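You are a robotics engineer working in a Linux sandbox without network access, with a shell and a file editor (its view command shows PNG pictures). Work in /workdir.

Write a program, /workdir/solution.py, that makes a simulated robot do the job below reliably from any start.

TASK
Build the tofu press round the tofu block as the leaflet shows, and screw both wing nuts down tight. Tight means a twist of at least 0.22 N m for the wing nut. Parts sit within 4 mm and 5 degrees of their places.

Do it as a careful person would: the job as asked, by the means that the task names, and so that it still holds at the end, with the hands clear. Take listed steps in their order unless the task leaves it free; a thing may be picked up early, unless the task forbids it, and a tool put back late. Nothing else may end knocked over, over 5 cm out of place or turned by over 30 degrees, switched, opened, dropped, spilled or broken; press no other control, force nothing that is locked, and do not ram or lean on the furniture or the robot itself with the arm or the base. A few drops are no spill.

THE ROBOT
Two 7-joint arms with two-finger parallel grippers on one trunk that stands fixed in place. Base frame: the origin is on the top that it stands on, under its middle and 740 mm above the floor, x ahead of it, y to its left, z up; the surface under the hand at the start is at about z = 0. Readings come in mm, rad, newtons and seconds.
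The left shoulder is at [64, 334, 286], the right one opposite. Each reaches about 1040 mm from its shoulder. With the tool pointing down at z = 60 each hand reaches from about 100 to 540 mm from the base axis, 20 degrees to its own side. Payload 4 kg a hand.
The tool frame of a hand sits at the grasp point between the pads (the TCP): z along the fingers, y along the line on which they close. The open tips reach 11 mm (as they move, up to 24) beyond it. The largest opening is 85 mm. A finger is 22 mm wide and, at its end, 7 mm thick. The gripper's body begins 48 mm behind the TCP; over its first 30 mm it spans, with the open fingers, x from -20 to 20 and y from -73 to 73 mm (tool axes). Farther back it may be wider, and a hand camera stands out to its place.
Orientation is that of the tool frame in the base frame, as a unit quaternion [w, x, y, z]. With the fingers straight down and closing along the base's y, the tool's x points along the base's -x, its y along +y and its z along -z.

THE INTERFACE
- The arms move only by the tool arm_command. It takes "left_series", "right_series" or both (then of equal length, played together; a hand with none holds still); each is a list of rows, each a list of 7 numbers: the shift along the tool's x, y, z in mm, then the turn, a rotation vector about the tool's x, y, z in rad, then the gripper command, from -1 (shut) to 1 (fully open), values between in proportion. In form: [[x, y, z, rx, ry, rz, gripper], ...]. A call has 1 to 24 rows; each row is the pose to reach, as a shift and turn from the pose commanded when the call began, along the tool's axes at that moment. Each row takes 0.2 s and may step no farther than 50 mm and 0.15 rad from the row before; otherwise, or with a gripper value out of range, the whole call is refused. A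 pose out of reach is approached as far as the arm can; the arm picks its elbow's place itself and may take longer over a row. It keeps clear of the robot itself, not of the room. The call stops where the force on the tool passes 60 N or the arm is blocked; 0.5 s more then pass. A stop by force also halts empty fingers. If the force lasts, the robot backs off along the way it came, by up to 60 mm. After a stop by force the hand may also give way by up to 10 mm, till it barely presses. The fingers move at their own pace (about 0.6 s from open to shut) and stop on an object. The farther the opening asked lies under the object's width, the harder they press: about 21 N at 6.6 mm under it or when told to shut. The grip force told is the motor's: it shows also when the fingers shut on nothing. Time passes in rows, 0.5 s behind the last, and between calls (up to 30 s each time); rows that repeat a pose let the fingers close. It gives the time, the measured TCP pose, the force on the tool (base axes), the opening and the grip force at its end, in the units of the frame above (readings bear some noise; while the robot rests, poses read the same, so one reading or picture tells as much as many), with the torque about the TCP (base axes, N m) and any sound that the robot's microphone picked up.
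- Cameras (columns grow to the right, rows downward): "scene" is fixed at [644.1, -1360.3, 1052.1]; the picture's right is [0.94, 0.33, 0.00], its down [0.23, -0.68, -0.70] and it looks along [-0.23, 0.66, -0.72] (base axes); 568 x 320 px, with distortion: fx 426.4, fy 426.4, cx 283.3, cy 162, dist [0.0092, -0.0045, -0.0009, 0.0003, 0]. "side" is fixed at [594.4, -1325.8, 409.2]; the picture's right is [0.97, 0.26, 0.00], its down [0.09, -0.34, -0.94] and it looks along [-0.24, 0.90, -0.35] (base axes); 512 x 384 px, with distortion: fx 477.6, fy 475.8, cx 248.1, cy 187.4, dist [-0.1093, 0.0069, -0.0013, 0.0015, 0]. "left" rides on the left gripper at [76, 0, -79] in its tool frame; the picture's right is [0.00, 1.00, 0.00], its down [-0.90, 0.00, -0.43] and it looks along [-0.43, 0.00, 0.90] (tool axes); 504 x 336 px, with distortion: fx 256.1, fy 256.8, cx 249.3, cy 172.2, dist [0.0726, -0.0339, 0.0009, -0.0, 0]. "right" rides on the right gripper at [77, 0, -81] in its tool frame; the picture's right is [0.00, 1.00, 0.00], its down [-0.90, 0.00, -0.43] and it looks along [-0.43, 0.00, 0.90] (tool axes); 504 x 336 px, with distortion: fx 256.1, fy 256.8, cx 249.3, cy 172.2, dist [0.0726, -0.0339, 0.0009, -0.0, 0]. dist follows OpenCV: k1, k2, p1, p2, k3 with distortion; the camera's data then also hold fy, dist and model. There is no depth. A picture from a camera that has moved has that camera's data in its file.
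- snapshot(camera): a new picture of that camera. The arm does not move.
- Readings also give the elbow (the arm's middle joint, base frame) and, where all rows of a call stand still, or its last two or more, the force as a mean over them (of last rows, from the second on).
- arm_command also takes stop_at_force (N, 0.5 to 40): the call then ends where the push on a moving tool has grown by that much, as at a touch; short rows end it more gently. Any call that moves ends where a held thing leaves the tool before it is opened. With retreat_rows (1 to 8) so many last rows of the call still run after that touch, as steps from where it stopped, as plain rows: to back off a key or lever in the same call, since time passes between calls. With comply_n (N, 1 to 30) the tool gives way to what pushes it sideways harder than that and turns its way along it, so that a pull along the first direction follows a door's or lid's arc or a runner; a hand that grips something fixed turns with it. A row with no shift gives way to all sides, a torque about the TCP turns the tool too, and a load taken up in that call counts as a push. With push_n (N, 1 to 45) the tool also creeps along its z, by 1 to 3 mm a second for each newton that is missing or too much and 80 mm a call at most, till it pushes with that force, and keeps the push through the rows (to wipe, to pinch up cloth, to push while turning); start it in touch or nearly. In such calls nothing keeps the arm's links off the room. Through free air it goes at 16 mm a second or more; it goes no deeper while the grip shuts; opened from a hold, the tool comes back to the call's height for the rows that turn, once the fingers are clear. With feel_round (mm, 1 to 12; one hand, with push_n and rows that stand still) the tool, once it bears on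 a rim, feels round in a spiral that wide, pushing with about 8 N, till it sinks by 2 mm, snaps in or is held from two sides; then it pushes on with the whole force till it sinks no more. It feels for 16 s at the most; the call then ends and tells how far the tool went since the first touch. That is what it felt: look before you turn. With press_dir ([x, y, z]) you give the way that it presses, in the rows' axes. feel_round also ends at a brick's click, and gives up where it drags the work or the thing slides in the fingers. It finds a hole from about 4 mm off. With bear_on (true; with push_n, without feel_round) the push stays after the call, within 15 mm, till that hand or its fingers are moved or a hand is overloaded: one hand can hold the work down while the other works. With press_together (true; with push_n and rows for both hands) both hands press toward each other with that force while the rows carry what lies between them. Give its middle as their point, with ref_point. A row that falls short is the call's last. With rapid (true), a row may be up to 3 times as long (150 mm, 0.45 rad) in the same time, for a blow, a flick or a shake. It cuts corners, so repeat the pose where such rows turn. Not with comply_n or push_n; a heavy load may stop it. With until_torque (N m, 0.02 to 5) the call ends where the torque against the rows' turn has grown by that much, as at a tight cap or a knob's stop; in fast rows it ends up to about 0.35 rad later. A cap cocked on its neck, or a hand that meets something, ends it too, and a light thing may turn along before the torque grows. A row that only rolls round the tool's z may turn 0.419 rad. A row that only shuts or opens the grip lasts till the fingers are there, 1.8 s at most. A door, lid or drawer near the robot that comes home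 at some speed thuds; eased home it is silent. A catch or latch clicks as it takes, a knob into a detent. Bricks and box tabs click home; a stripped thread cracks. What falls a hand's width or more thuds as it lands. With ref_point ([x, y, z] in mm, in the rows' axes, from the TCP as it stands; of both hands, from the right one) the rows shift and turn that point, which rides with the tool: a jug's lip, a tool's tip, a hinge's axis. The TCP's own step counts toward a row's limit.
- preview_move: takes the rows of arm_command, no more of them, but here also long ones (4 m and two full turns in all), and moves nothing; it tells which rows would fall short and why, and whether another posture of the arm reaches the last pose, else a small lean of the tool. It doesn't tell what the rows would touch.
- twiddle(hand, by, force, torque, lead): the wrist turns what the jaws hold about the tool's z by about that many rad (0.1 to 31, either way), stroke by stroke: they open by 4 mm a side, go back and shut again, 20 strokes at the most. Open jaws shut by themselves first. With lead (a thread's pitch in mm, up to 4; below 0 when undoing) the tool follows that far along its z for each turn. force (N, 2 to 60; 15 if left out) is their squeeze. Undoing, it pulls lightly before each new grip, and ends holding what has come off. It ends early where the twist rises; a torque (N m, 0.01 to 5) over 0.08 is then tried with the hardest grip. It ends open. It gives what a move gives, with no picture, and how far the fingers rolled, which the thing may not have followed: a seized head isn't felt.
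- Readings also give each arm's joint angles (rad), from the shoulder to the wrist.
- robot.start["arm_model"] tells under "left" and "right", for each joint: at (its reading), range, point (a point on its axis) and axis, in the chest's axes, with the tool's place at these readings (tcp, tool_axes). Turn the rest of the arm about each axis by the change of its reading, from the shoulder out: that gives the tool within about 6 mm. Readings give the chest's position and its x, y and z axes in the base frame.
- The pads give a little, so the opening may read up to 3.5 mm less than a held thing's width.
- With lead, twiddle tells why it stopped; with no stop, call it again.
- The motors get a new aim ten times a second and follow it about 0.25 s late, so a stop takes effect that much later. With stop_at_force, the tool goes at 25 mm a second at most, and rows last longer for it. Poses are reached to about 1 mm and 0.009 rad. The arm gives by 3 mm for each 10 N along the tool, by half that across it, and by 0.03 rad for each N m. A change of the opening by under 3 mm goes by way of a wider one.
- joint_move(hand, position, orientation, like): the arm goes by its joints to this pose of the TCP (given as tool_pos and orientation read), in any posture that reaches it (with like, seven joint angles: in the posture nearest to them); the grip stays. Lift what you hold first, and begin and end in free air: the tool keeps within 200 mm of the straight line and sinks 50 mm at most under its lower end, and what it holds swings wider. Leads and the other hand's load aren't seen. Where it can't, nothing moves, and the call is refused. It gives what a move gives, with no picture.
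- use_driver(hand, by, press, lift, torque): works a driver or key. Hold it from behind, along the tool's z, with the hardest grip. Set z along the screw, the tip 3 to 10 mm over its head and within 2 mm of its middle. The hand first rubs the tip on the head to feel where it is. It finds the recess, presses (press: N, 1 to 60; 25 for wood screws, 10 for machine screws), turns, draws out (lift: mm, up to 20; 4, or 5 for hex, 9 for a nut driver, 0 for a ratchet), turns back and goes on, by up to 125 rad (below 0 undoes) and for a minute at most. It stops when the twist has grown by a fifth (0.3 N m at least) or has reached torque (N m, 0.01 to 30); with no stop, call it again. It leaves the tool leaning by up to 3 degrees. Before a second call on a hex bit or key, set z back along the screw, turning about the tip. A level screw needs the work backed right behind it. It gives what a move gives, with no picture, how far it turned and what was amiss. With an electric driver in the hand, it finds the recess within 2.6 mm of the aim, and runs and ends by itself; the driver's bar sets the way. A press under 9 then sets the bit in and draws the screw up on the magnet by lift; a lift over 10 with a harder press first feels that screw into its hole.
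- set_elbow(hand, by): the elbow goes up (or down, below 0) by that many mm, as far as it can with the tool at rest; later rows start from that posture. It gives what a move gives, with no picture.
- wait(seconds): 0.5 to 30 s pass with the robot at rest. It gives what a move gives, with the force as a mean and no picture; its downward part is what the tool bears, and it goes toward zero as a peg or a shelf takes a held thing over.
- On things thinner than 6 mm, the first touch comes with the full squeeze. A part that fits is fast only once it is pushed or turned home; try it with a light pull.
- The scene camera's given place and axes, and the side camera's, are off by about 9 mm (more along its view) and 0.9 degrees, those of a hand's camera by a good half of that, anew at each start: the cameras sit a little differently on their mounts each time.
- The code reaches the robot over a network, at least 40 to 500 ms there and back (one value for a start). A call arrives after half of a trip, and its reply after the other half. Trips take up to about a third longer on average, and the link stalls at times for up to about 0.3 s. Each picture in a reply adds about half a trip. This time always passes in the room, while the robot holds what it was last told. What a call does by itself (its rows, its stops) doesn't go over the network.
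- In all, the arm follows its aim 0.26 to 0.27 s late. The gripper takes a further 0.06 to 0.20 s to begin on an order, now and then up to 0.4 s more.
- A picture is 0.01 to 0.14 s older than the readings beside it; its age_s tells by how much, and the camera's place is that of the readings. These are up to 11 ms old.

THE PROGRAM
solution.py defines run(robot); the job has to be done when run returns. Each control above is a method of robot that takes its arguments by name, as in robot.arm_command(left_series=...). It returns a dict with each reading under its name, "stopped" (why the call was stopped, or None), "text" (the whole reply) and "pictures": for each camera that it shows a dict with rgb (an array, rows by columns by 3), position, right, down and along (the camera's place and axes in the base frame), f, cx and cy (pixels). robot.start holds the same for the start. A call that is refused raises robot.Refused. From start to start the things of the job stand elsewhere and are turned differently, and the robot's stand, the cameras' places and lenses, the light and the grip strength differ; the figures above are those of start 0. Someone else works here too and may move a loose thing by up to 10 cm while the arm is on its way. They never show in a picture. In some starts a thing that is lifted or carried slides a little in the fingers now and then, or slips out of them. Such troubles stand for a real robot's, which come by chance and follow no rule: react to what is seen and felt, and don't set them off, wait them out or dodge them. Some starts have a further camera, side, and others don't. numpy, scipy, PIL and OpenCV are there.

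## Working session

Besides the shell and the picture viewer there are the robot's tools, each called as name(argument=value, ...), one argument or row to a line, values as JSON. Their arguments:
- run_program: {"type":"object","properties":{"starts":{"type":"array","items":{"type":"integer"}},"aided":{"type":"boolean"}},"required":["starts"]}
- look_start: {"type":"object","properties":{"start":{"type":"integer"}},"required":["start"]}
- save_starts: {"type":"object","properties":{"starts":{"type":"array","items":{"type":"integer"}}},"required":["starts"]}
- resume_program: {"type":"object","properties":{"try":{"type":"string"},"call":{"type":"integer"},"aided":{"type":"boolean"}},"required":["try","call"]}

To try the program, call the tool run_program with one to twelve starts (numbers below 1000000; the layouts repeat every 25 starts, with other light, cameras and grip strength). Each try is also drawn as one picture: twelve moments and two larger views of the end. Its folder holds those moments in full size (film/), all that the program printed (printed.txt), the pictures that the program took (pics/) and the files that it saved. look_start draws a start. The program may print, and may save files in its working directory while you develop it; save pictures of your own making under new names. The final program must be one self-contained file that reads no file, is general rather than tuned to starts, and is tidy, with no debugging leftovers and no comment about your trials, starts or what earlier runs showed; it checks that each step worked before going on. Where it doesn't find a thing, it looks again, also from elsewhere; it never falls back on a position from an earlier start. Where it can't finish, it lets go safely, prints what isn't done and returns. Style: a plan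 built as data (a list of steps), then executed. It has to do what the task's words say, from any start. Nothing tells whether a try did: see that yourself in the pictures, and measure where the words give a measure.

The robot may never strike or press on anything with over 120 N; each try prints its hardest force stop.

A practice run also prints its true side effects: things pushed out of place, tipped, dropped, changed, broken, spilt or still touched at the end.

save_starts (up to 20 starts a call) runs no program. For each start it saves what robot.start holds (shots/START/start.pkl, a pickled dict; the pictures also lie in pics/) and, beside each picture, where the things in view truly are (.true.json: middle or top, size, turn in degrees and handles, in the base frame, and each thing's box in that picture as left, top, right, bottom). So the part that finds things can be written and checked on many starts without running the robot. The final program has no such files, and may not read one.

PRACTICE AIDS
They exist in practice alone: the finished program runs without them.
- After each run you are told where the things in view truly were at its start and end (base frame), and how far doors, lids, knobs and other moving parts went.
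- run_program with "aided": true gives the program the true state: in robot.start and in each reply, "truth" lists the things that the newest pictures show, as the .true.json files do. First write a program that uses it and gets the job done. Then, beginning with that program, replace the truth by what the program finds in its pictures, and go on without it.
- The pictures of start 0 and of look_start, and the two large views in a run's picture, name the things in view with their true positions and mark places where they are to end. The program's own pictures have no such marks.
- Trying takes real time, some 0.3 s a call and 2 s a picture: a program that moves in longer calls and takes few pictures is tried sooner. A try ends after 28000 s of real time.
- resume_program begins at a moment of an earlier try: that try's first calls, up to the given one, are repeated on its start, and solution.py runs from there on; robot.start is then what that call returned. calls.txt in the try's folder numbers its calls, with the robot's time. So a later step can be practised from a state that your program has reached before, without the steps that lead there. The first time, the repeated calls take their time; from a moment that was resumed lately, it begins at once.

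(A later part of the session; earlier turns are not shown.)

```bash
cd /workdir && cat src/a_geometry.py src/b_vision.py
```

```text
"""Build the tofu press round the tofu block and screw its wing nuts down.

Lengths are in mm and angles in rad; poses are 4 x 4 matrices in the robot's
base frame. A part's own frame sits in the middle of its underside, z up, with
y across the faces that the fingers hold.
"""
from collections import namedtuple
from functools import lru_cache
from itertools import product

import cv2
import numpy as np
from scipy.spatial.distance import cdist
from scipy.spatial.transform import Rotation


class Trouble(Exception):
    """Something did not go as planned."""


# ---------------------------------------------------------------- geometry

def turn(vector):
    return cv2.Rodrigues(np.asarray(vector, float))[0]


def turn_of(matrix):
    return Rotation.from_matrix(matrix[:3, :3]).as_rotvec()


def motion(shift=(0, 0, 0), rotation=(0, 0, 0)):
    pose = np.eye(4)
    pose[:3, :3], pose[:3, 3] = turn(rotation), shift
    return pose


def frame(x=0.0, y=0.0, z=0.0, yaw=0.0):
    return motion((x, y, z), (0, 0, yaw))


def inverse(pose):
    return np.linalg.inv(pose)


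def apply(pose, points):
    return np.asarray(points, float) @ pose[:3, :3].T + pose[:3, 3]


def raised(pose, height):
    return frame(z=height) @ pose


def yaw_of(pose):
    return np.arctan2(pose[1, 0], pose[0, 0])


def wrap(angle, period=2 * np.pi):
    return (angle + period / 2) % period - period / 2


def norm(vectors):
    return np.linalg.norm(vectors, axis=-1)


def apart(pose, other):
    return norm(pose[:2, 3] - other[:2, 3])


def block(length, width, bottom, top, x=0.0, y=0.0):
    return (x - length / 2, y - width / 2, bottom, x + length / 2, y + width / 2, top)


def skin(boxes, spacing):
    """Points on the faces of boxes, as spheres (x, y, z, radius) without size."""
    points = []
    for box in boxes:
        axes = [np.linspace(a, b, int(np.ceil((b - a) / spacing)) + 1) for a, b in zip(box[:3], box[3:])]
        grid = np.stack(np.meshgrid(*axes), -1).reshape(-1, 3)
        points.append(grid[(np.isclose(grid, box[:3]) | np.isclose(grid, box[3:])).any(1)])
    return np.pad(np.vstack(points), ((0, 0), (0, 1)))


def placed(pose, spheres):
    return np.column_stack([apply(pose, spheres[:, :3]), spheres[:, 3]])


def clearance(spheres, bodies, enough=60.0):
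    """The smallest gap between spheres and bodies, counted up to `enough`."""
    gap = enough
    for body in bodies:
        local = (spheres[:, :3] - body.pose[:3, 3]) @ body.pose[:3, :3]
        boxes = body.model.boxes
        outside = np.maximum(boxes[:, :3].min(0) - local, local - boxes[:, 3:].max(0))
        near = outside.max(1) - spheres[:, 3] < gap
        if near.any():
            outside = np.maximum(boxes[:, :3] - local[near, None], local[near, None] - boxes[:, 3:])
            distance = norm(np.maximum(outside, 0)) + np.minimum(outside.max(2), 0)
            gap = min(gap, (distance.min(1) - spheres[near, 3]).min())
    return gap


def hidden(points, eye, pose, boxes, grow=0.0):
    """Which of the points the boxes hide from the eye."""
    start = (points - pose[:3, 3]) @ pose[:3, :3]
    ray = (eye - pose[:3, 3]) @ pose[:3, :3] - start + 1e-9
    near = (boxes[:, :3] - grow - start[:, None]) / ray[:, None]
    far = (boxes[:, 3:] + grow - start[:, None]) / ray[:, None]
    enter, leave = np.minimum(near, far).max(2), np.maximum(near, far).min(2)
    return (np.maximum(enter, 0) < np.minimum(leave, 1)).any(1)


# ------------------------------------------------------------------- parts

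BEVEL = 0.25            # rounded edges show this far inside a part's size
EDGE_SPACING = 3.0
ROD_X, ROD_TOP, BAR_TOP = 99.0, 142.0, 130.0
RING_Z, WING_TOP = 12.2, 21.0


def line(a, b, spacing=EDGE_SPACING):
    """Samples (point, direction) along an edge."""
    a, b = np.array(a, float), np.array(b, float)
    count = max(1, int(norm(b - a) / spacing) - 1)
    steps = np.arange(1, count + 1)[:, None] / (count + 1)
    return np.hstack([a + steps * (b - a), np.tile((b - a) / norm(b - a), (count, 1))])


def outline(corners, spacing=EDGE_SPACING):
    return [line(a, b, spacing) for a, b in zip(corners, np.roll(corners, -1, 0))]


def rectangle(length, width, z, x=0.0, y=0.0, spacing=EDGE_SPACING):
    signs = ((-1, -1), (1, -1), (1, 1), (-1, 1))
    return outline([(x + i * length / 2, y + j * width / 2, z) for i, j in signs], spacing)


def circle(radius, z, x=0.0, y=0.0, count=14):
    angle = np.arange(count) * 2 * np.pi / count
    cos, sin, zero = np.cos(angle), np.sin(angle), np.zeros(count)
    return [np.column_stack([x + radius * cos, y + radius * sin, z + zero, -sin, cos, zero])]


def prism(half_profile, width, bevel=BEVEL):
    """Edges of a square-cornered plate; its (x, z) profile is mirrored about x = 0."""
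    profile = np.array(half_profile + [(-x, z) for x, z in half_profile[::-1]], float)
    heading = np.sign(np.roll(profile, -1, 0) - np.roll(profile, 1, 0))
    profile += bevel * heading[:, ::-1] * (-1, 1)
    front, back = ([(x, side * (width / 2 - bevel), z) for x, z in profile] for side in (-1, 1))
    return outline(front) + outline(back) + [line(a, b) for a, b in zip(front, back)]


def slab(length, width, bottom, top, bevel=BEVEL):
    return prism([(length / 2, bottom), (length / 2, top)], width, bevel)


class Model:
    """The shape of a thing: boxes that fill it and the edges that a camera sees."""

    def __init__(self, name, boxes, edges=()):
        self.name = name
        self.boxes = np.array(boxes, float)
        self.edges = np.vstack([np.zeros((0, 6)), *edges])
        self.height = self.boxes[:, 5].max()

    @lru_cache(None)
    def spheres(self, spacing):
        return skin(self.boxes, spacing)


class Body:
    """A thing and where it is."""

    def __init__(self, model, pose):
        self.model, self.pose = model, pose

    def middle(self):
        return apply(self.pose, (0, 0, min(self.model.height / 2, 40)))


BASE = Model(
    "press base",
    [block(240, 136, 0, 22)]
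    + [box for x in (-ROD_X, ROD_X) for box in (block(8, 8, 0, ROD_TOP, x), block(17, 17, 104, 114, x))],
    slab(240, 136, 0, 22) + rectangle(165.8, 13.6, 21.85, y=36) + rectangle(165.8, 13.6, 21.85, y=-36))
DRAIN = Model(
    "drain board", [block(108, 57, 0, 16)],
    slab(108, 57, 0, 16, 0.1) + circle(4.5, 16, 35) + circle(4.5, 16, -35)
    + [circle(2, 16, x, y, 6)[0] for x, y in product((-20, 0, 20), (-16, 0, 16))])
TOFU = Model("tofu block", [block(102, 52, 0, 36)], slab(102, 52, 0, 36))
LONG = Model(
    "long side board",
    [block(164, 12, 0, 40), block(108.8, 12, 0, 74), block(14.4, 12, 0, 74, 74.8), block(14.4, 12, 0, 74, -74.8)],
    prism([(82, 0), (82, 74), (67.6, 74), (67.6, 40), (54.4, 40), (54.4, 74)], 12))
SHORT = Model(
    "short end board",
    [block(116, 12, 34, 68), block(58.8, 12, 0, 68), block(15.4, 12, 0, 68, 50.3), block(15.4, 12, 0, 68, -50.3)],
    prism([(29.4, 0), (29.4, 34), (42.6, 34), (42.6, 0), (58, 0), (58, 68)], 12))
LID = Model(
    "pressing lid", [block(108, 58, 0, 12), block(72, 22, 0, 40)],
    slab(108, 58, 0, 12, 0.4) + slab(72, 22, 11.6, 40, 0.4))
BAR = Model(
    "cross bar", [block(234, 30, 0, 16)],
    slab(234, 30, 0, 16, 0.15) + circle(4.75, 16, ROD_X) + circle(4.75, 16, -ROD_X))
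NUT = Model(
    "wing nut", [block(17, 17, 0, 12), block(3.2, 8, 0, WING_TOP, y=19), block(3.2, 8, 0, WING_TOP, y=-19)],
    circle(7.8, RING_Z, count=26) + circle(4.3, RING_Z, count=18)
    + rectangle(3.2, 7, WING_TOP, y=19, spacing=1.0) + rectangle(3.2, 7, WING_TOP, y=-19, spacing=1.0))
STAND = Model("board stand", [block(184, 184, 0, 16)], slab(184, 184, 0, 16))
STAND_SLOTS = ((SHORT, frame(y=-72, z=6)), (SHORT, frame(y=-24, z=6)),
               (LONG, frame(y=24, z=6)), (LONG, frame(y=72, z=6)))
LEAFLET_SHEET = np.array([(-210, -96.5, 0), (210, -96.5, 0), (210, 38, 265), (-210, 38, 265)], float)
LEAFLET = Model(
    "leaflet", [(-210, -96.5 + 134.5 * i / 18, 0, 210, 96.5, 265 * (i + 1) / 18) for i in range(18)],
    outline(LEAFLET_SHEET, 8.0))
WALL = Model("wall", [(-3000, 0, -100, 3000, 500, 3000)])
TABLE = Model("table", [block(6000, 6000, -100, 0)])
TRUNK = Model("trunk", [block(96, 96, 0, 110), (-110, -40, 60, 60, 40, 125), block(50, 50, 0, 1400)])
PEDESTAL = Model("arm's foot", [block(96, 60, 0, 290), block(60, 96, 0, 290), block(80, 80, 0, 290)])


# -------------------------------------------------------------------- hand

FULL_OPENING = 85.0
FINGERS_DOWN = motion(rotation=(np.pi, 0, 0))
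HAND_BODY = [block(76, 56, -150, -100), block(56, 84, -150, -100), (-60, -20, -132, -30, 20, -86),
             (35, -12, -135, 70, 12, -100), (64, -24, -125, 104, 24, -78), (35, -48, -200, 88, 48, -140)]


def tip_reach(opening):
    """How far the finger tips stand beyond the TCP."""
    return np.sqrt(57.5 ** 2 - (opening / 2 - 5.7) ** 2) - 33.2


@lru_cache(None)
def finger_boxes(opening):
    pad, tip = opening / 2, tip_reach(opening)
    crank = 0.8 * (1 - opening / FULL_OPENING) - 0.12
    knuckle = np.array([pad + 25.5, tip - 51])
    elbow = np.array([30.6 + 31.7 * np.cos(crank), 31.7 * np.sin(crank) - 83.5])
    finger = [(-11, pad, tip - 38, 11, pad + 7.5, tip), (-10, pad, tip - 42, 10, pad + 13.5, tip - 6),
              (-19.5, pad + 1, tip - 58, 19.5, pad + 14, tip - 38), (-14, pad + 1, tip - 58, 14, pad + 32, tip - 44)]
    for share in (0.25, 0.5, 0.75, 1.0):
        y, z = knuckle + share * (elbow - knuckle)
        finger.append(block(29, 17, z - 8, z + 8, y=y))
        y, z = (1 - share) * np.array([pad + 7.5, tip - 44.5]) + share * np.array([13.2, -77.5])
        finger.append(block(39, 14, z - 8, z + 8, y=y))
    mirrored = [(x0, -y1, z0, x1, -y0, z1) for x0, y0, z0, x1, y1, z1 in finger]
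    return np.array(finger + mirrored + [block(40, 84, -100, -62), block(32, 50, -100, -48)])


@lru_cache(None)
def hand_spheres(opening, spacing):
    return np.vstack([skin(finger_boxes(opening), spacing), skin(HAND_BODY, spacing + 2)])


# ---------------------------------------------------------------- pictures

ON_TABLE = (30, 30, 1e-3, 1e-6, 1e-6, 0.5)      # how freely a fit may shift and turn a body
MOUNT_PLAY = (8, 8, 8, 0.012, 0.012, 0.012)


class Mount:
    """The correction from a camera's given place to its true one."""

    def __init__(self):
        self.correction, self.known = np.eye(4), False


class Picture:
    """A camera's picture with its lens and place; for a hand camera also the tool's state."""

    def __init__(self, data, mount, tool=None, opening=None):
        self.data, self.mount, self.tool, self.opening = data, mount, tool, opening
        self.rgb = np.asarray(data["rgb"], np.float32)
        self.size = np.array(self.rgb.shape[1::-1])
        self.focal = np.array([data["f"], data.get("fy", data["f"])])
        self.given = camera_pose(data)

    @property
    def pose(self):
        return self.given @ self.mount.correction

    def project(self, points):
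        """The pixels of points; those out of the lens's range come out far off the picture."""
        local = apply(inverse(self.pose), points)
        depth = np.maximum(local[..., 2], 1e-3)
        x, y = np.clip(local[..., 0] / depth, -1.3, 1.3), np.clip(local[..., 1] / depth, -1.0, 1.0)
        k1, k2, p1, p2, k3 = self.data.get("dist", np.zeros(5))
        r = x * x + y * y
        gain = 1 + r * (k1 + r * (k2 + r * k3))
        bent = np.stack([x * gain + 2 * p1 * x * y + p2 * (r + 2 * x * x),
                         y * gain + 2 * p2 * x * y + p1 * (r + 2 * y * y)], -1)
        return bent * self.focal + (self.data["cx"], self.data["cy"])

    def unblocked(self):
        """A mask of the pixels that the hand's own fingers leave free."""
        mask = np.zeros(self.rgb.shape[:2], np.uint8)
        mask[4:-4, 4:-4] = 1
        if self.tool is not None:
            grow = 1.0 if self.mount.known else 9.0
            for box in finger_boxes(round(self.opening)):
                if box[5] > -55:
                    corners = list(product(*zip(box[:3] - grow, box[3:] + grow)))
                    pixels = self.project(apply(self.tool, corners)).astype(np.int32)
                    cv2.fillConvexPoly(mask, cv2.convexHull(pixels), 0)
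        return mask

    def edges_of(self, body, others):
        """The body's edge samples that show clear of each other, with their pixels and normals."""
        edges, eye = body.model.edges, self.pose[:3, 3]
        points = apply(body.pose, edges[:, :3])
        pixels = self.project(points)
        along = self.project(apply(body.pose, edges[:, :3] + edges[:, 3:])) - pixels
        scale = norm(along) + 1e-9
        keep = (sample(self.unblocked(), pixels, cv2.INTER_NEAREST) > 0) & (scale * norm(points - eye) > 60)
        for other in {body, *others}:
            if other.model is not LEAFLET or other is not body:
                keep[keep] = ~hidden(points[keep], eye, other.pose, other.model.boxes, -0.45 if other is body else -0.1)
        edges, pixels, scale, along = edges[keep], pixels[keep], scale[keep], (along / scale[:, None])[keep]
        normals = along[:, ::-1] * (1, -1)
        across = np.abs(normals @ pixels.T - (normals * pixels).sum(1)[:, None])
        beside = np.abs(along @ pixels.T - (along * pixels).sum(1)[:, None])
        offset = edges[:, None, :3] - edges[None, :, :3]
        distinct = norm(np.cross(offset, edges[:, None, 3:])) > 2.5
        twins = (across < 2.2) & (beside < 1 + 0.6 * EDGE_SPACING * scale[:, None]) & (np.abs(along @ along.T) > 0.97)
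        return edges[:, :3], pixels, normals, ~(twins & distinct).any(1)

    def contrast(self, pixels, normals, offsets):
        """How sharply the colour changes at offsets along the normals."""
        centres = pixels[:, None] + normals[:, None] * offsets[:, None]
        step, side = 0.75 * normals[:, None], normals[:, None, ::-1] * (1, -1)
        ahead, behind = (sum(sample(self.rgb, centres + way * step + k * side, cv2.INTER_CUBIC) for k in (-1, 0, 1)) / 3
                         for way in (1, -1))
        return norm(ahead - behind) / np.sqrt(np.maximum((ahead + behind).mean(2), 40) / 200)

    def slopes(self, pose, points, normals):
        """How far edge pixels move along their normals as the body, and as the camera, moves."""
        relative = inverse(self.pose) @ pose
        local = apply(relative, points)
        pull = normals * self.focal / local[:, 2:]
        pull = np.column_stack([pull, -(pull * local[:, :2]).sum(1) / local[:, 2]])
        own = pull @ relative[:3, :3]
        return np.hstack([own, np.cross(points, own)]), -np.hstack([pull, np.cross(local, pull)])

    def nearest_edges(self, pixels, normals, reach):
        """For each pixel the offset of the likeliest edge within reach, and whether there is one."""
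        offsets = np.arange(-reach - 0.25, reach + 0.3, 0.25)
        strength = self.contrast(pixels, normals, offsets)
        before, middle, after = strength[:, :-2], strength[:, 1:-1], strength[:, 2:]
        merit = middle * ((middle > before) & (middle >= after)) * np.exp(-(offsets[1:-1] / reach) ** 2)
        best = np.arange(len(pixels)), merit.argmax(1)
        fine = 0.125 * (before - after)[best] / np.minimum((before - 2 * middle + after)[best], -1e-6)
        return offsets[1:-1][best[1]] + np.clip(fine, -0.25, 0.25), merit[best] > 7


def camera_pose(data):
    axes = np.column_stack([data["right"], data["down"], data["along"]])
    return motion(data["position"], turn_of(axes))


def sample(image, pixels, method=cv2.INTER_LINEAR):
    shape = pixels.shape[:-1] + image.shape[2:]
    if pixels.size == 0:
        return np.zeros(shape, image.dtype)
    grid = pixels.reshape(len(pixels), -1, 2).astype(np.float32)
    return cv2.remap(image, grid, None, method).reshape(shape)


def snap(pictures, bodies, others, reach, swing):
    """Shift and turn bodies together on the table to where their edges show best."""
    origin = frame(*bodies[0].pose[:3, 3], yaw_of(bodies[0].pose))
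    shifts = np.linspace(-reach, reach, 21)
    moves = np.array(list(product(shifts, shifts, np.linspace(-swing, swing, 13))))
    offsets = np.arange(-30, 30.1, 0.5)
    merit = np.zeros(len(moves))
    for picture, body in product(pictures, bodies):
        points, pixels, normals, _ = picture.edges_of(body, [*bodies, *others])
        if len(points):
            strength = np.minimum(picture.contrast(pixels, normals, offsets), 45)
            slopes = picture.slopes(origin, apply(inverse(origin) @ body.pose, points), normals)[0][:, (0, 1, 5)]
            spread = max(1.0, 0.1 * reach * np.median(norm(slopes[:, :2])))
            strength = cv2.GaussianBlur(strength, (15, 1), spread)
            index = np.clip(np.rint(2 * slopes @ moves.T + 60), 0, 120).astype(int)
            merit += np.take_along_axis(strength, index, 1).sum(0)
    if merit.any():
        x, y, yaw = moves[merit.argmax()]
        for body in bodies:
            body.pose = origin @ frame(x, y, 0, yaw) @ inverse(origin) @ body.pose


def fit(pictures, bodies, others, play=ON_TABLE, pivot=np.eye(4), mount=None, reaches=(3, 2, 1.5)):
    """Refine the poses of bodies, and a camera's mount if given, from the edges in pictures.

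    `play` is how far each body may be off in the six ways to move about `pivot`, its own frame.
    """
    stiffness = 1 / np.array(list(play) * len(bodies) + list(MOUNT_PLAY)) ** 2
    moved = np.zeros(len(stiffness))
    for reach in reaches:
        rows, misses = [np.zeros((0, len(moved)))], [np.zeros(0)]
        for picture, (index, body) in product(pictures, enumerate(bodies)):
            points, pixels, normals, clear = picture.edges_of(body, [*bodies, *others])
            offsets, found = picture.nearest_edges(pixels, normals, reach)
            of_body, of_camera = picture.slopes(body.pose @ pivot, apply(inverse(pivot), points), normals)
            row = np.zeros((len(points), len(moved)))
            row[:, 6 * index:6 * index + 6] = of_body
            row[:, -6:] = of_camera * (picture.mount is mount)
            rows.append(row[found & clear])
            misses.append(offsets[found & clear])
        rows, misses, step = np.vstack(rows), np.concatenate(misses), np.zeros(len(moved))
        for scale in np.geomspace(reach, max(0.3, reach / 6), 8):
            weighted = rows.T / (1 + ((misses - rows @ step) / scale) ** 2)
            step = np.linalg.solve(weighted @ rows + np.diag(stiffness), weighted @ misses - stiffness * moved)
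        moved += step
        for body, move in zip(bodies, step.reshape(-1, 6)):
            body.pose = body.pose @ pivot @ motion(move[:3], move[3:]) @ inverse(pivot)
        if mount is not None:
            mount.correction = mount.correction @ motion(step[-6:-3], step[-3:])


def support(pictures, body, others):
    """The share of a body's visible edges that the pictures show where they should be."""
    hits = total = 0
    for picture in pictures:
        points, pixels, normals, clear = picture.edges_of(body, others)
        offsets, found = picture.nearest_edges(pixels, normals, 3.0)
        slack = 0.6 + 0.3 * picture.focal[0] / norm(apply(body.pose, points) - picture.pose[:3, 3])
        hits += np.sum(found & (np.abs(offsets) < slack + ~clear))
        total += len(points)
    return hits / max(total, 15)
```

```bash
cd /workdir && cat src/d_arm.py src/e_room.py dev/collect.py dev/lay.py dev/m3.py
```

```text
# -------------------------------------------------------------------- arms

LINK_RADIUS = 52.0


class Chain:
    """The kinematics of one arm."""

    def __init__(self, model, chest):
        self.range = np.array(model["range"], float)
        self.points = apply(chest, model["point"])
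        self.axes = np.array(model["axis"]) @ chest[:3, :3].T
        self.axes /= norm(self.axes)[:, None]
        self.tool = chest @ motion(model["tcp"], turn_of(np.array(model["tool_axes"]).T))
        self.points, self.axes, self.tool = self.forward(-np.array(model["at"]))
        self.shoulder = np.append(self.points[0, :2], self.points[1, 2])
        self.upper, self.lower, self.hand = np.diff([*self.points[(1, 3, 5), 2], self.tool[2, 3]])
        self.senses = np.where(np.arange(7) % 2, 1, np.sign(self.axes[:, 2]))

    def forward(self, angles):
        """A point on each joint, each joint's axis and the tool's pose."""
        rotation, shift, points, axes = np.eye(3), np.zeros(3), [], []
        for point, axis, angle in zip(self.points, self.axes, angles):
            points.append(rotation @ point + shift)
            axes.append(rotation @ axis)
            rotation = rotation @ turn(axis * angle)
            shift = points[-1] - rotation @ point
        pose = np.eye(4)
        pose[:3, :3], pose[:3, 3] = rotation, shift
        return np.array(points), np.array(axes), pose @ self.tool

    def solve(self, pose, margin=0.05):
        """The joint angles that reach a pose with the elbow up, or None."""
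        wrist = pose[:3, 3] - self.hand * pose[:3, 2] - self.shoulder
        span = norm(wrist)
        cosine = (span ** 2 - self.upper ** 2 - self.lower ** 2) / (2 * self.upper * self.lower)
        if not -0.9 < cosine < 0.965 or norm(wrist[:2]) < 120:
            return None
        heading, bend = np.arctan2(wrist[1], wrist[0]), np.arccos(cosine)
        lean = np.arccos(wrist[2] / span) - np.arctan2(self.lower * np.sin(bend), self.upper + self.lower * cosine)
        hand = (turn((0, 0, heading)) @ turn((0, lean + bend, 0))).T @ pose[:3, :3] @ self.tool[:3, :3].T
        angles = self.senses * (heading, lean, 0, bend, np.arctan2(hand[1, 2], hand[0, 2]),
                                np.arccos(np.clip(hand[2, 2], -1, 1)), np.arctan2(hand[2, 1], -hand[2, 0]))
        if angles[5] < 0.25 or abs(angles[4]) > 1.9:
            return None
        free = [0, 1, 3, 4, 5, 6]
        for _ in range(2):
            points, axes, tool = self.forward(angles)
            slopes = np.hstack([np.cross(axes, tool[:3, 3] - points), axes]).T
            miss = np.append(pose[:3, 3] - tool[:3, 3], cv2.Rodrigues(pose[:3, :3] @ tool[:3, :3].T)[0])
            angles[free] += np.linalg.solve(slopes[:, free], miss)
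        angles = wrap(angles)
        inside = (angles > self.range[:, 0] + margin) & (angles < self.range[:, 1] - margin)
        return angles if inside.all() else None


class Arm:
    """One arm: its readings, its plain moves, its fingers and its camera."""

    def __init__(self, robot, side):
        self.robot, self.side = robot, side
        chest = motion(robot.start["chest position"], turn_of(np.array(robot.start["chest axes"]).T))
        self.chain = Chain(robot.start["arm_model"][side], chest)
        self.mount = Mount()
        self.held = self.grip = None        # the body in the fingers, and its pose in the tool frame
        self.read(robot.start)
        self.aim, self.width = self.pose, FULL_OPENING
        self.camera = inverse(self.pose) @ camera_pose(robot.start["pictures"][side])

    def read(self, reply):
        def reading(name):
            return np.array(reply[f"{self.side}_{name}"], float)

        self.pose = motion(reading("tool_pos"), Rotation.from_quat(np.roll(reading("orientation"), -1)).as_rotvec())
        self.angles, self.opening = reading("joint angles"), float(reading("opening"))
        self.force, self.moment = reading("contact_force"), reading("moment")
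        self.stopped, self.text = reply["stopped"], reply["text"]

    def picture(self):
        data = self.robot.snapshot(camera=self.side)["pictures"][self.side]
        return Picture(data, self.mount, self.pose, self.opening)

    def spheres(self, angles, spacing=16.0):
        """Spheres that stand for the links, the hand and what it holds."""
        points, _, tool = self.chain.forward(angles)
        joints = [*points[2:6], apply(tool, (0, 0, -175))]
        links = np.vstack([np.linspace(a, b, 5) for a, b in zip(joints, joints[1:])])
        parts = [np.column_stack([links, np.full(len(links), LINK_RADIUS)]),
                 placed(tool, hand_spheres(round(self.opening), spacing))]
        if self.held:
            parts.append(placed(tool @ self.grip, self.held.model.spheres(spacing)))
        return np.vstack(parts)

    def play(self, poses, **options):
        """Run one call through tool poses. Tells whether it ran to its end."""
        steps = [inverse(self.aim) @ pose for pose in poses]
        grip = float(np.clip(2 * self.width / FULL_OPENING - 1, -1, 1))
        rows = [[*step[:3, 3].tolist(), *turn_of(step).tolist(), grip] for step in steps]
        self.read(self.robot.arm_command(**{f"{self.side}_series": rows}, **options))
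        miss = inverse(poses[-1]) @ self.pose
        arrived = not self.stopped and norm(miss[:3, 3]) < 4 and norm(turn_of(miss)) < 0.03
        self.aim = poses[-1] if arrived and "push_n" not in options else self.pose
        return not self.stopped

    def line(self, goal, stride=20.0, **options):
        """Move straight to a pose, by at most `stride` a row."""
        start = self.aim
        step = inverse(start) @ goal
        shift, rotation = step[:3, 3], turn_of(step)
        count = int(max(norm(shift) / stride, norm(rotation) / 0.1)) + 1
        poses = [start @ motion(shift * k / count, rotation * k / count) for k in range(1, count + 1)]
        return all(self.play(poses[k:k + 24], **options) for k in range(0, count, 24))

    def settle(self, goal, within=0.6, tries=4):
        """Correct the aim by what the readings tell, till the tool is at the goal."""
        for _ in range(tries):
            miss = inverse(self.pose) @ goal
            if norm(miss[:3, 3]) < within and np.abs(turn_of(miss)).max() < 0.006:
                break
            self.aim = self.pose
            self.line(goal)
        self.aim = goal

    def fingers(self, width):
        self.width = width
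        self.play([self.aim] * 2)

    def swing(self, angles):
        """Go by the joints to a posture."""
        goal = self.chain.forward(angles)[2]
        orientation = np.roll(Rotation.from_matrix(goal[:3, :3]).as_quat(), 1)
        try:
            self.read(self.robot.joint_move(hand=self.side, position=goal[:3, 3].tolist(),
                                            orientation=orientation.tolist(), like=angles.tolist()))
        except self.robot.Refused as refusal:
            raise Trouble(f"the {self.side} arm refused a move: {refusal}") from refusal
        self.aim = self.pose if self.stopped else goal
        if self.stopped:
            raise Trouble(f"the {self.side} arm was stopped: {self.stopped}")


# ------------------------------------------------------------ moving about

PASSING_GAP = 16.0
PARKED = (0, -0.1, 0, 0.6, 0, 0.5, 0)


class Room:
    """What stands on and round the table, and moves of the arms that keep clear of it."""

    def __init__(self, robot):
        self.robot = robot
        self.arms = [Arm(robot, side) for side in ("right", "left")]
        self.homes = {arm: arm.pose for arm in self.arms}
        self.parked = set()
        self.things = []
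        self.table = Body(TABLE, frame())
        self.fixtures = [Body(TRUNK, frame())] + [Body(PEDESTAL, frame(*arm.chain.shoulder[:2])) for arm in self.arms]
        self.walls = []

    def other(self, arm):
        return self.arms[1 - self.arms.index(arm)]

    def obstacles(self, *but):
        return [body for body in self.things + self.fixtures + self.walls if body not in but]

    def free(self, arm, start, end):
        """Whether the arm can go by its joints from one posture to another."""
        other = self.other(arm)
        beside = other.spheres(other.angles, 45.0)
        obstacles = self.obstacles(arm.held) + [self.table]
        count = int(np.abs((end - start) * (750, 750, 400, 450, 350, 380, 130)).sum() / 28) + 1
        for share in sorted(np.linspace(0, 1, count), key=lambda s: (s * 4.0001) % 1):
            spheres = arm.spheres(start + share * (end - start))
            if clearance(spheres, obstacles, PASSING_GAP) < PASSING_GAP:
                return False
            few = np.vstack([spheres[:20], spheres[20::9]])
            if (cdist(few[:, :3], beside[:, :3]) - few[:, 3:] - beside[:, 3]).min() < 35:
                return False
        return True

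    @staticmethod
    def lifted(arm, pose, angles, level):
        """The pose and posture straight above a pose, as near to a level as the arm reaches."""
        for height in np.arange(level - pose[2, 3], 1, -15.0):
            higher = arm.chain.solve(raised(pose, height))
            if higher is not None and abs(higher[6] - angles[6]) < 1.5:
                return raised(pose, height), higher
        return pose, angles

    def route(self, arm, start, angles, goal):
        """The lowest way to a goal: a pose to rise to, and the postures to go through before sinking."""
        end = arm.chain.solve(goal)
        if end is None:
            return None
        for level in np.arange(min(start[2, 3], goal[2, 3], 420), 430, 30):
            top, first = self.lifted(arm, start, angles, level)
            last = self.lifted(arm, goal, end, level)[1]
            if not (self.free(arm, first, first) and self.free(arm, last, last)):
                continue
            if self.free(arm, first, last):
                return top, [last]
            via = arm.chain.forward((first + last) / 2)[2]
            outward = via[:2, 3] - arm.chain.shoulder[:2]
            via[:3, 3] = *(via[:2, 3] - outward * (1 - np.clip(norm(outward), 330, 480) / norm(outward))), level + 30
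            middle = arm.chain.solve(via)
            if middle is not None and self.free(arm, first, middle) and self.free(arm, middle, last):
                return top, [middle, last]
        return None

    @staticmethod
    def swing(arm, end):
        """Go by the joints, in pieces that keep the tool near a straight line."""
        start = arm.angles
        path = np.array([arm.chain.forward(angles)[2][:3, 3] for angles in np.linspace(start, end, 7)])
        if norm(path - np.linspace(path[0], path[-1], 7)).max() > 90 or path[:, 2].min() < path[::6, 2].min() - 25:
            Room.swing(arm, (start + end) / 2)
            Room.swing(arm, end)
        else:
            arm.swing(end)

    def travel(self, arm, goal, way=None):
        """Take the tool to a goal: up, across and down."""
        way = way or self.route(arm, arm.pose, arm.angles, goal)
        if way is None:
            raise Trouble(f"the {arm.side} arm has no free way")
        self.parked.discard(arm)
        if way[0][2, 3] > arm.pose[2, 3] + 1 and not arm.line(way[0]):
            raise Trouble(f"the {arm.side} arm was stopped: {arm.stopped}")
        for angles in way[1]:
            self.swing(arm, angles)
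        if arm.aim[2, 3] > goal[2, 3] + 1 and not arm.line(goal, stop_at_force=8):
            stopped = arm.stopped
            arm.line(raised(arm.pose, 25))
            raise Trouble(f"the {arm.side} hand met something on its way down: {stopped}")

    def park(self, arm):
        """Raise an arm over its own foot, out of the other's way."""
        if arm in self.parked:
            return
        outward = self.homes[arm][:2, 3] - arm.chain.shoulder[:2]
        end = np.array(PARKED, float)
        end[0], end[6] = arm.chain.senses[0] * np.arctan2(outward[1], outward[0]), np.clip(arm.angles[6], -2, 2)
        for level in np.arange(arm.pose[2, 3], max(arm.pose[2, 3], 420) + 1, 40):
            top, first = self.lifted(arm, arm.pose, arm.angles, level)
            upright = np.append(first[0], end[1:])
            for postures in ([first, end], [first, upright, end]):
                if all(self.free(arm, a, b) for a, b in zip(postures, postures[1:])):
                    arm.line(top)
                    for angles in postures[1:]:
                        self.swing(arm, angles)
                    self.parked.add(arm)
                    return
        raise Trouble(f"the {arm.side} arm has no free way to stand aside")

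    def look(self, arm, target, distance, heading=None, tilt=0.35):
        """Take a picture of a point from a distance, with the camera on the side `heading` if it can be."""
        self.park(self.other(arm))
        target, choices = np.array(target, float), []
        sight = arm.camera[:3, :3] @ turn((0.13, 0, 0))[:, 2]
        for yaw, lean, back in product(np.arange(-6, 6) * np.pi / 6, (0, -0.3, 0.3, -0.6, 0.65), (1, 1.3, 1.7)):
            pose = frame(yaw=(heading or 0) + yaw) @ FINGERS_DOWN @ motion(rotation=(0, tilt + lean, 0))
            eye = target - pose[:3, :3] @ sight * distance * back
            pose[:3, 3] = eye - pose[:3, :3] @ arm.camera[:3, 3]
            cost = 5 * abs(lean) + 6 * (back - 1)
            angles = arm.chain.solve(pose, 0.12)
            if angles is not None:
                cost += 0.3 * np.abs(angles - arm.angles).max() if heading is None else 1.5 * abs(yaw)
                choices.append((cost, eye, pose, angles))
        for _, eye, pose, angles in sorted(choices, key=lambda choice: choice[0]):
            screens = [body for body in self.obstacles() if body.model.height > 200]
            if any(hidden(target[None], eye, body.pose, body.model.boxes).any() for body in screens):
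                continue
            way = self.free(arm, angles, angles) and self.route(arm, arm.pose, arm.angles, pose)
            if way:
                self.travel(arm, pose, way)
                return arm.picture()
        raise Trouble(f"the {arm.side} camera cannot get a view of {np.round(target)}")


import pickle,time
def run(robot):
    room=Room(robot);log=[];TT=[]
    def addtruth(tr):
        for t in tr:
            if not any(u['name']==t['name'] and u['centre']==t['centre'] for u in TT): TT.append(t)
    addtruth(robot.start['truth'])
    osnap=robot.snapshot
    def pic(self):
        r=self.robot.snapshot(camera=self.side);addtruth(r['truth']);d=r['pictures'][self.side];log.append((self.side,d,self.pose,self.opening));return Picture(d,self.mount,self.pose,self.opening)
    Arm.picture=pic
    try:
        middle=np.mean([a.pose[:2,3] for a in room.arms],0)
        for arm in room.arms:
            out=arm.pose[:2,3]-arm.chain.shoulder[:2];spot=arm.chain.shoulder[:2]+out*min(1,450/norm(out))
            arm.line(raised(arm.pose,max(0,320-arm.pose[2,3])))
            away=np.arctan2(*(spot-middle)[::-1])
            q=next(q for q in (arm.chain.solve(frame(*spot,410,away+d)@FINGERS_DOWN,.15) for d in(0,.4,-.4)) if q is not None)
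            room.swing(arm,q)
        for arm in room.arms: arm.picture()
        N={'press base':BASE,'tofu press leaflet':LEAFLET}
        for t in TT:
            if t['name'] in N: room.things.append(Body(N[t['name']],frame(*t['centre'][:2],0,np.radians(t['yaw']))))
        base=[b for b in room.things if b.model is BASE][0];leaf=[b for b in room.things if b.model is LEAFLET][0]
        room.walls=[Body(WALL,base.pose@frame(y=(inverse(base.pose)@leaf.pose)[1,3]+130))]
        arm=room.arms[0];y=yaw_of(base.pose)
        for tg,d,h,t in [((-220,-70,0),470,None,.4),((60,-110,0),470,None,.4),((370,-70,0),470,None,.4),((60,0,20),300,y-1.57,.1),((60,0,20),330,y,.45),((60,0,20),330,y+1.57,.3),((60,0,20),290,y+3.14,0)]:
            t0=time.process_time()
            try: room.look(arm,apply(base.pose,tg),d,h,t)
            except Trouble as e: print('TROUBLE',e)
            print(round(time.process_time()-t0,1),end=' ')
    finally:
        pickle.dump(dict(log=log,truth=TT,start=robot.start),open('log.pkl','wb'))
import json,glob,pickle,numpy as np,cv2
def truth(s):
    T=[]
    for f in sorted(glob.glob(f'/workdir/shots/{s}/pics/*.true.json')):
        for t in json.load(open(f))['things']:
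            if not any(u['name']==t['name'] and u['centre']==t['centre'] for u in T): T.append(t)
    return T
if __name__=='__main__':
    ims=[]
    for s in range(30):
        T=truth(s); d=pickle.load(open(f'shots/{s}/start.pkl','rb'))
        print(s,list(d['pictures']),d['left_tool_pos'],d['right_tool_pos'],d['chest position'],d['pictures']['scene']['position'],d['pictures']['right']['f'],d['pictures']['right']['rgb'].shape,d['pictures']['scene']['rgb'].shape)
        if s<4 or s>24:
          for t in sorted(T,key=lambda t:t['name']): print('   ',t['name'],t['centre'],t['size'],t['yaw'])
        im=np.full((400,400,3),255,np.uint8)
        P=lambda x,y:(int(x/3+60),int(-y/3+90))
        for t in T:
            a=np.radians(t['yaw']);R=np.array([[np.cos(a),-np.sin(a)],[np.sin(a),np.cos(a)]])
            c=np.array([[1,1],[1,-1],[-1,-1],[-1,1]])*np.array(t['size'][:2])/2@R.T+t['centre'][:2]
            cv2.polylines(im,[np.array([P(*p) for p in c])],True,(0,0,0),1)
            cv2.putText(im,t['name'][:5],P(*t['centre'][:2]),0,.3,(0,0,255))
        for h in('left','right'): cv2.circle(im,P(*d[h+'_tool_pos'][:2]),5,(255,0,0))
        cv2.circle(im,P(60,-330),15,(0,150,0));cv2.circle(im,P(0,0),5,(0,150,0))
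        cv2.putText(im,str(s),(5,20),0,.6,(0,0,0))
        ims.append(im)
    cv2.imwrite('pics/lay.png',np.vstack([np.hstack(ims[i*5:i*5+5]) for i in range(5)]))
import pickle,numpy as np,cv2,sys
ims=[]
for d in sys.argv[1:]:
  for i,l in enumerate(pickle.load(open(d+'/log.pkl','rb'))['log']):
    im=l[1]['rgb'][:,:,::-1].copy();cv2.putText(im,f'{i} {l[0]}',(5,20),0,.6,(0,255,255));ims.append(cv2.resize(im,None,fx=.55,fy=.55,interpolation=cv2.INTER_AREA))
while len(ims)%6: ims.append(ims[0]*0)
cv2.imwrite('pics/m.png',np.vstack([np.hstack(ims[i:i+6]) for i in range(0,len(ims),6)]))
```

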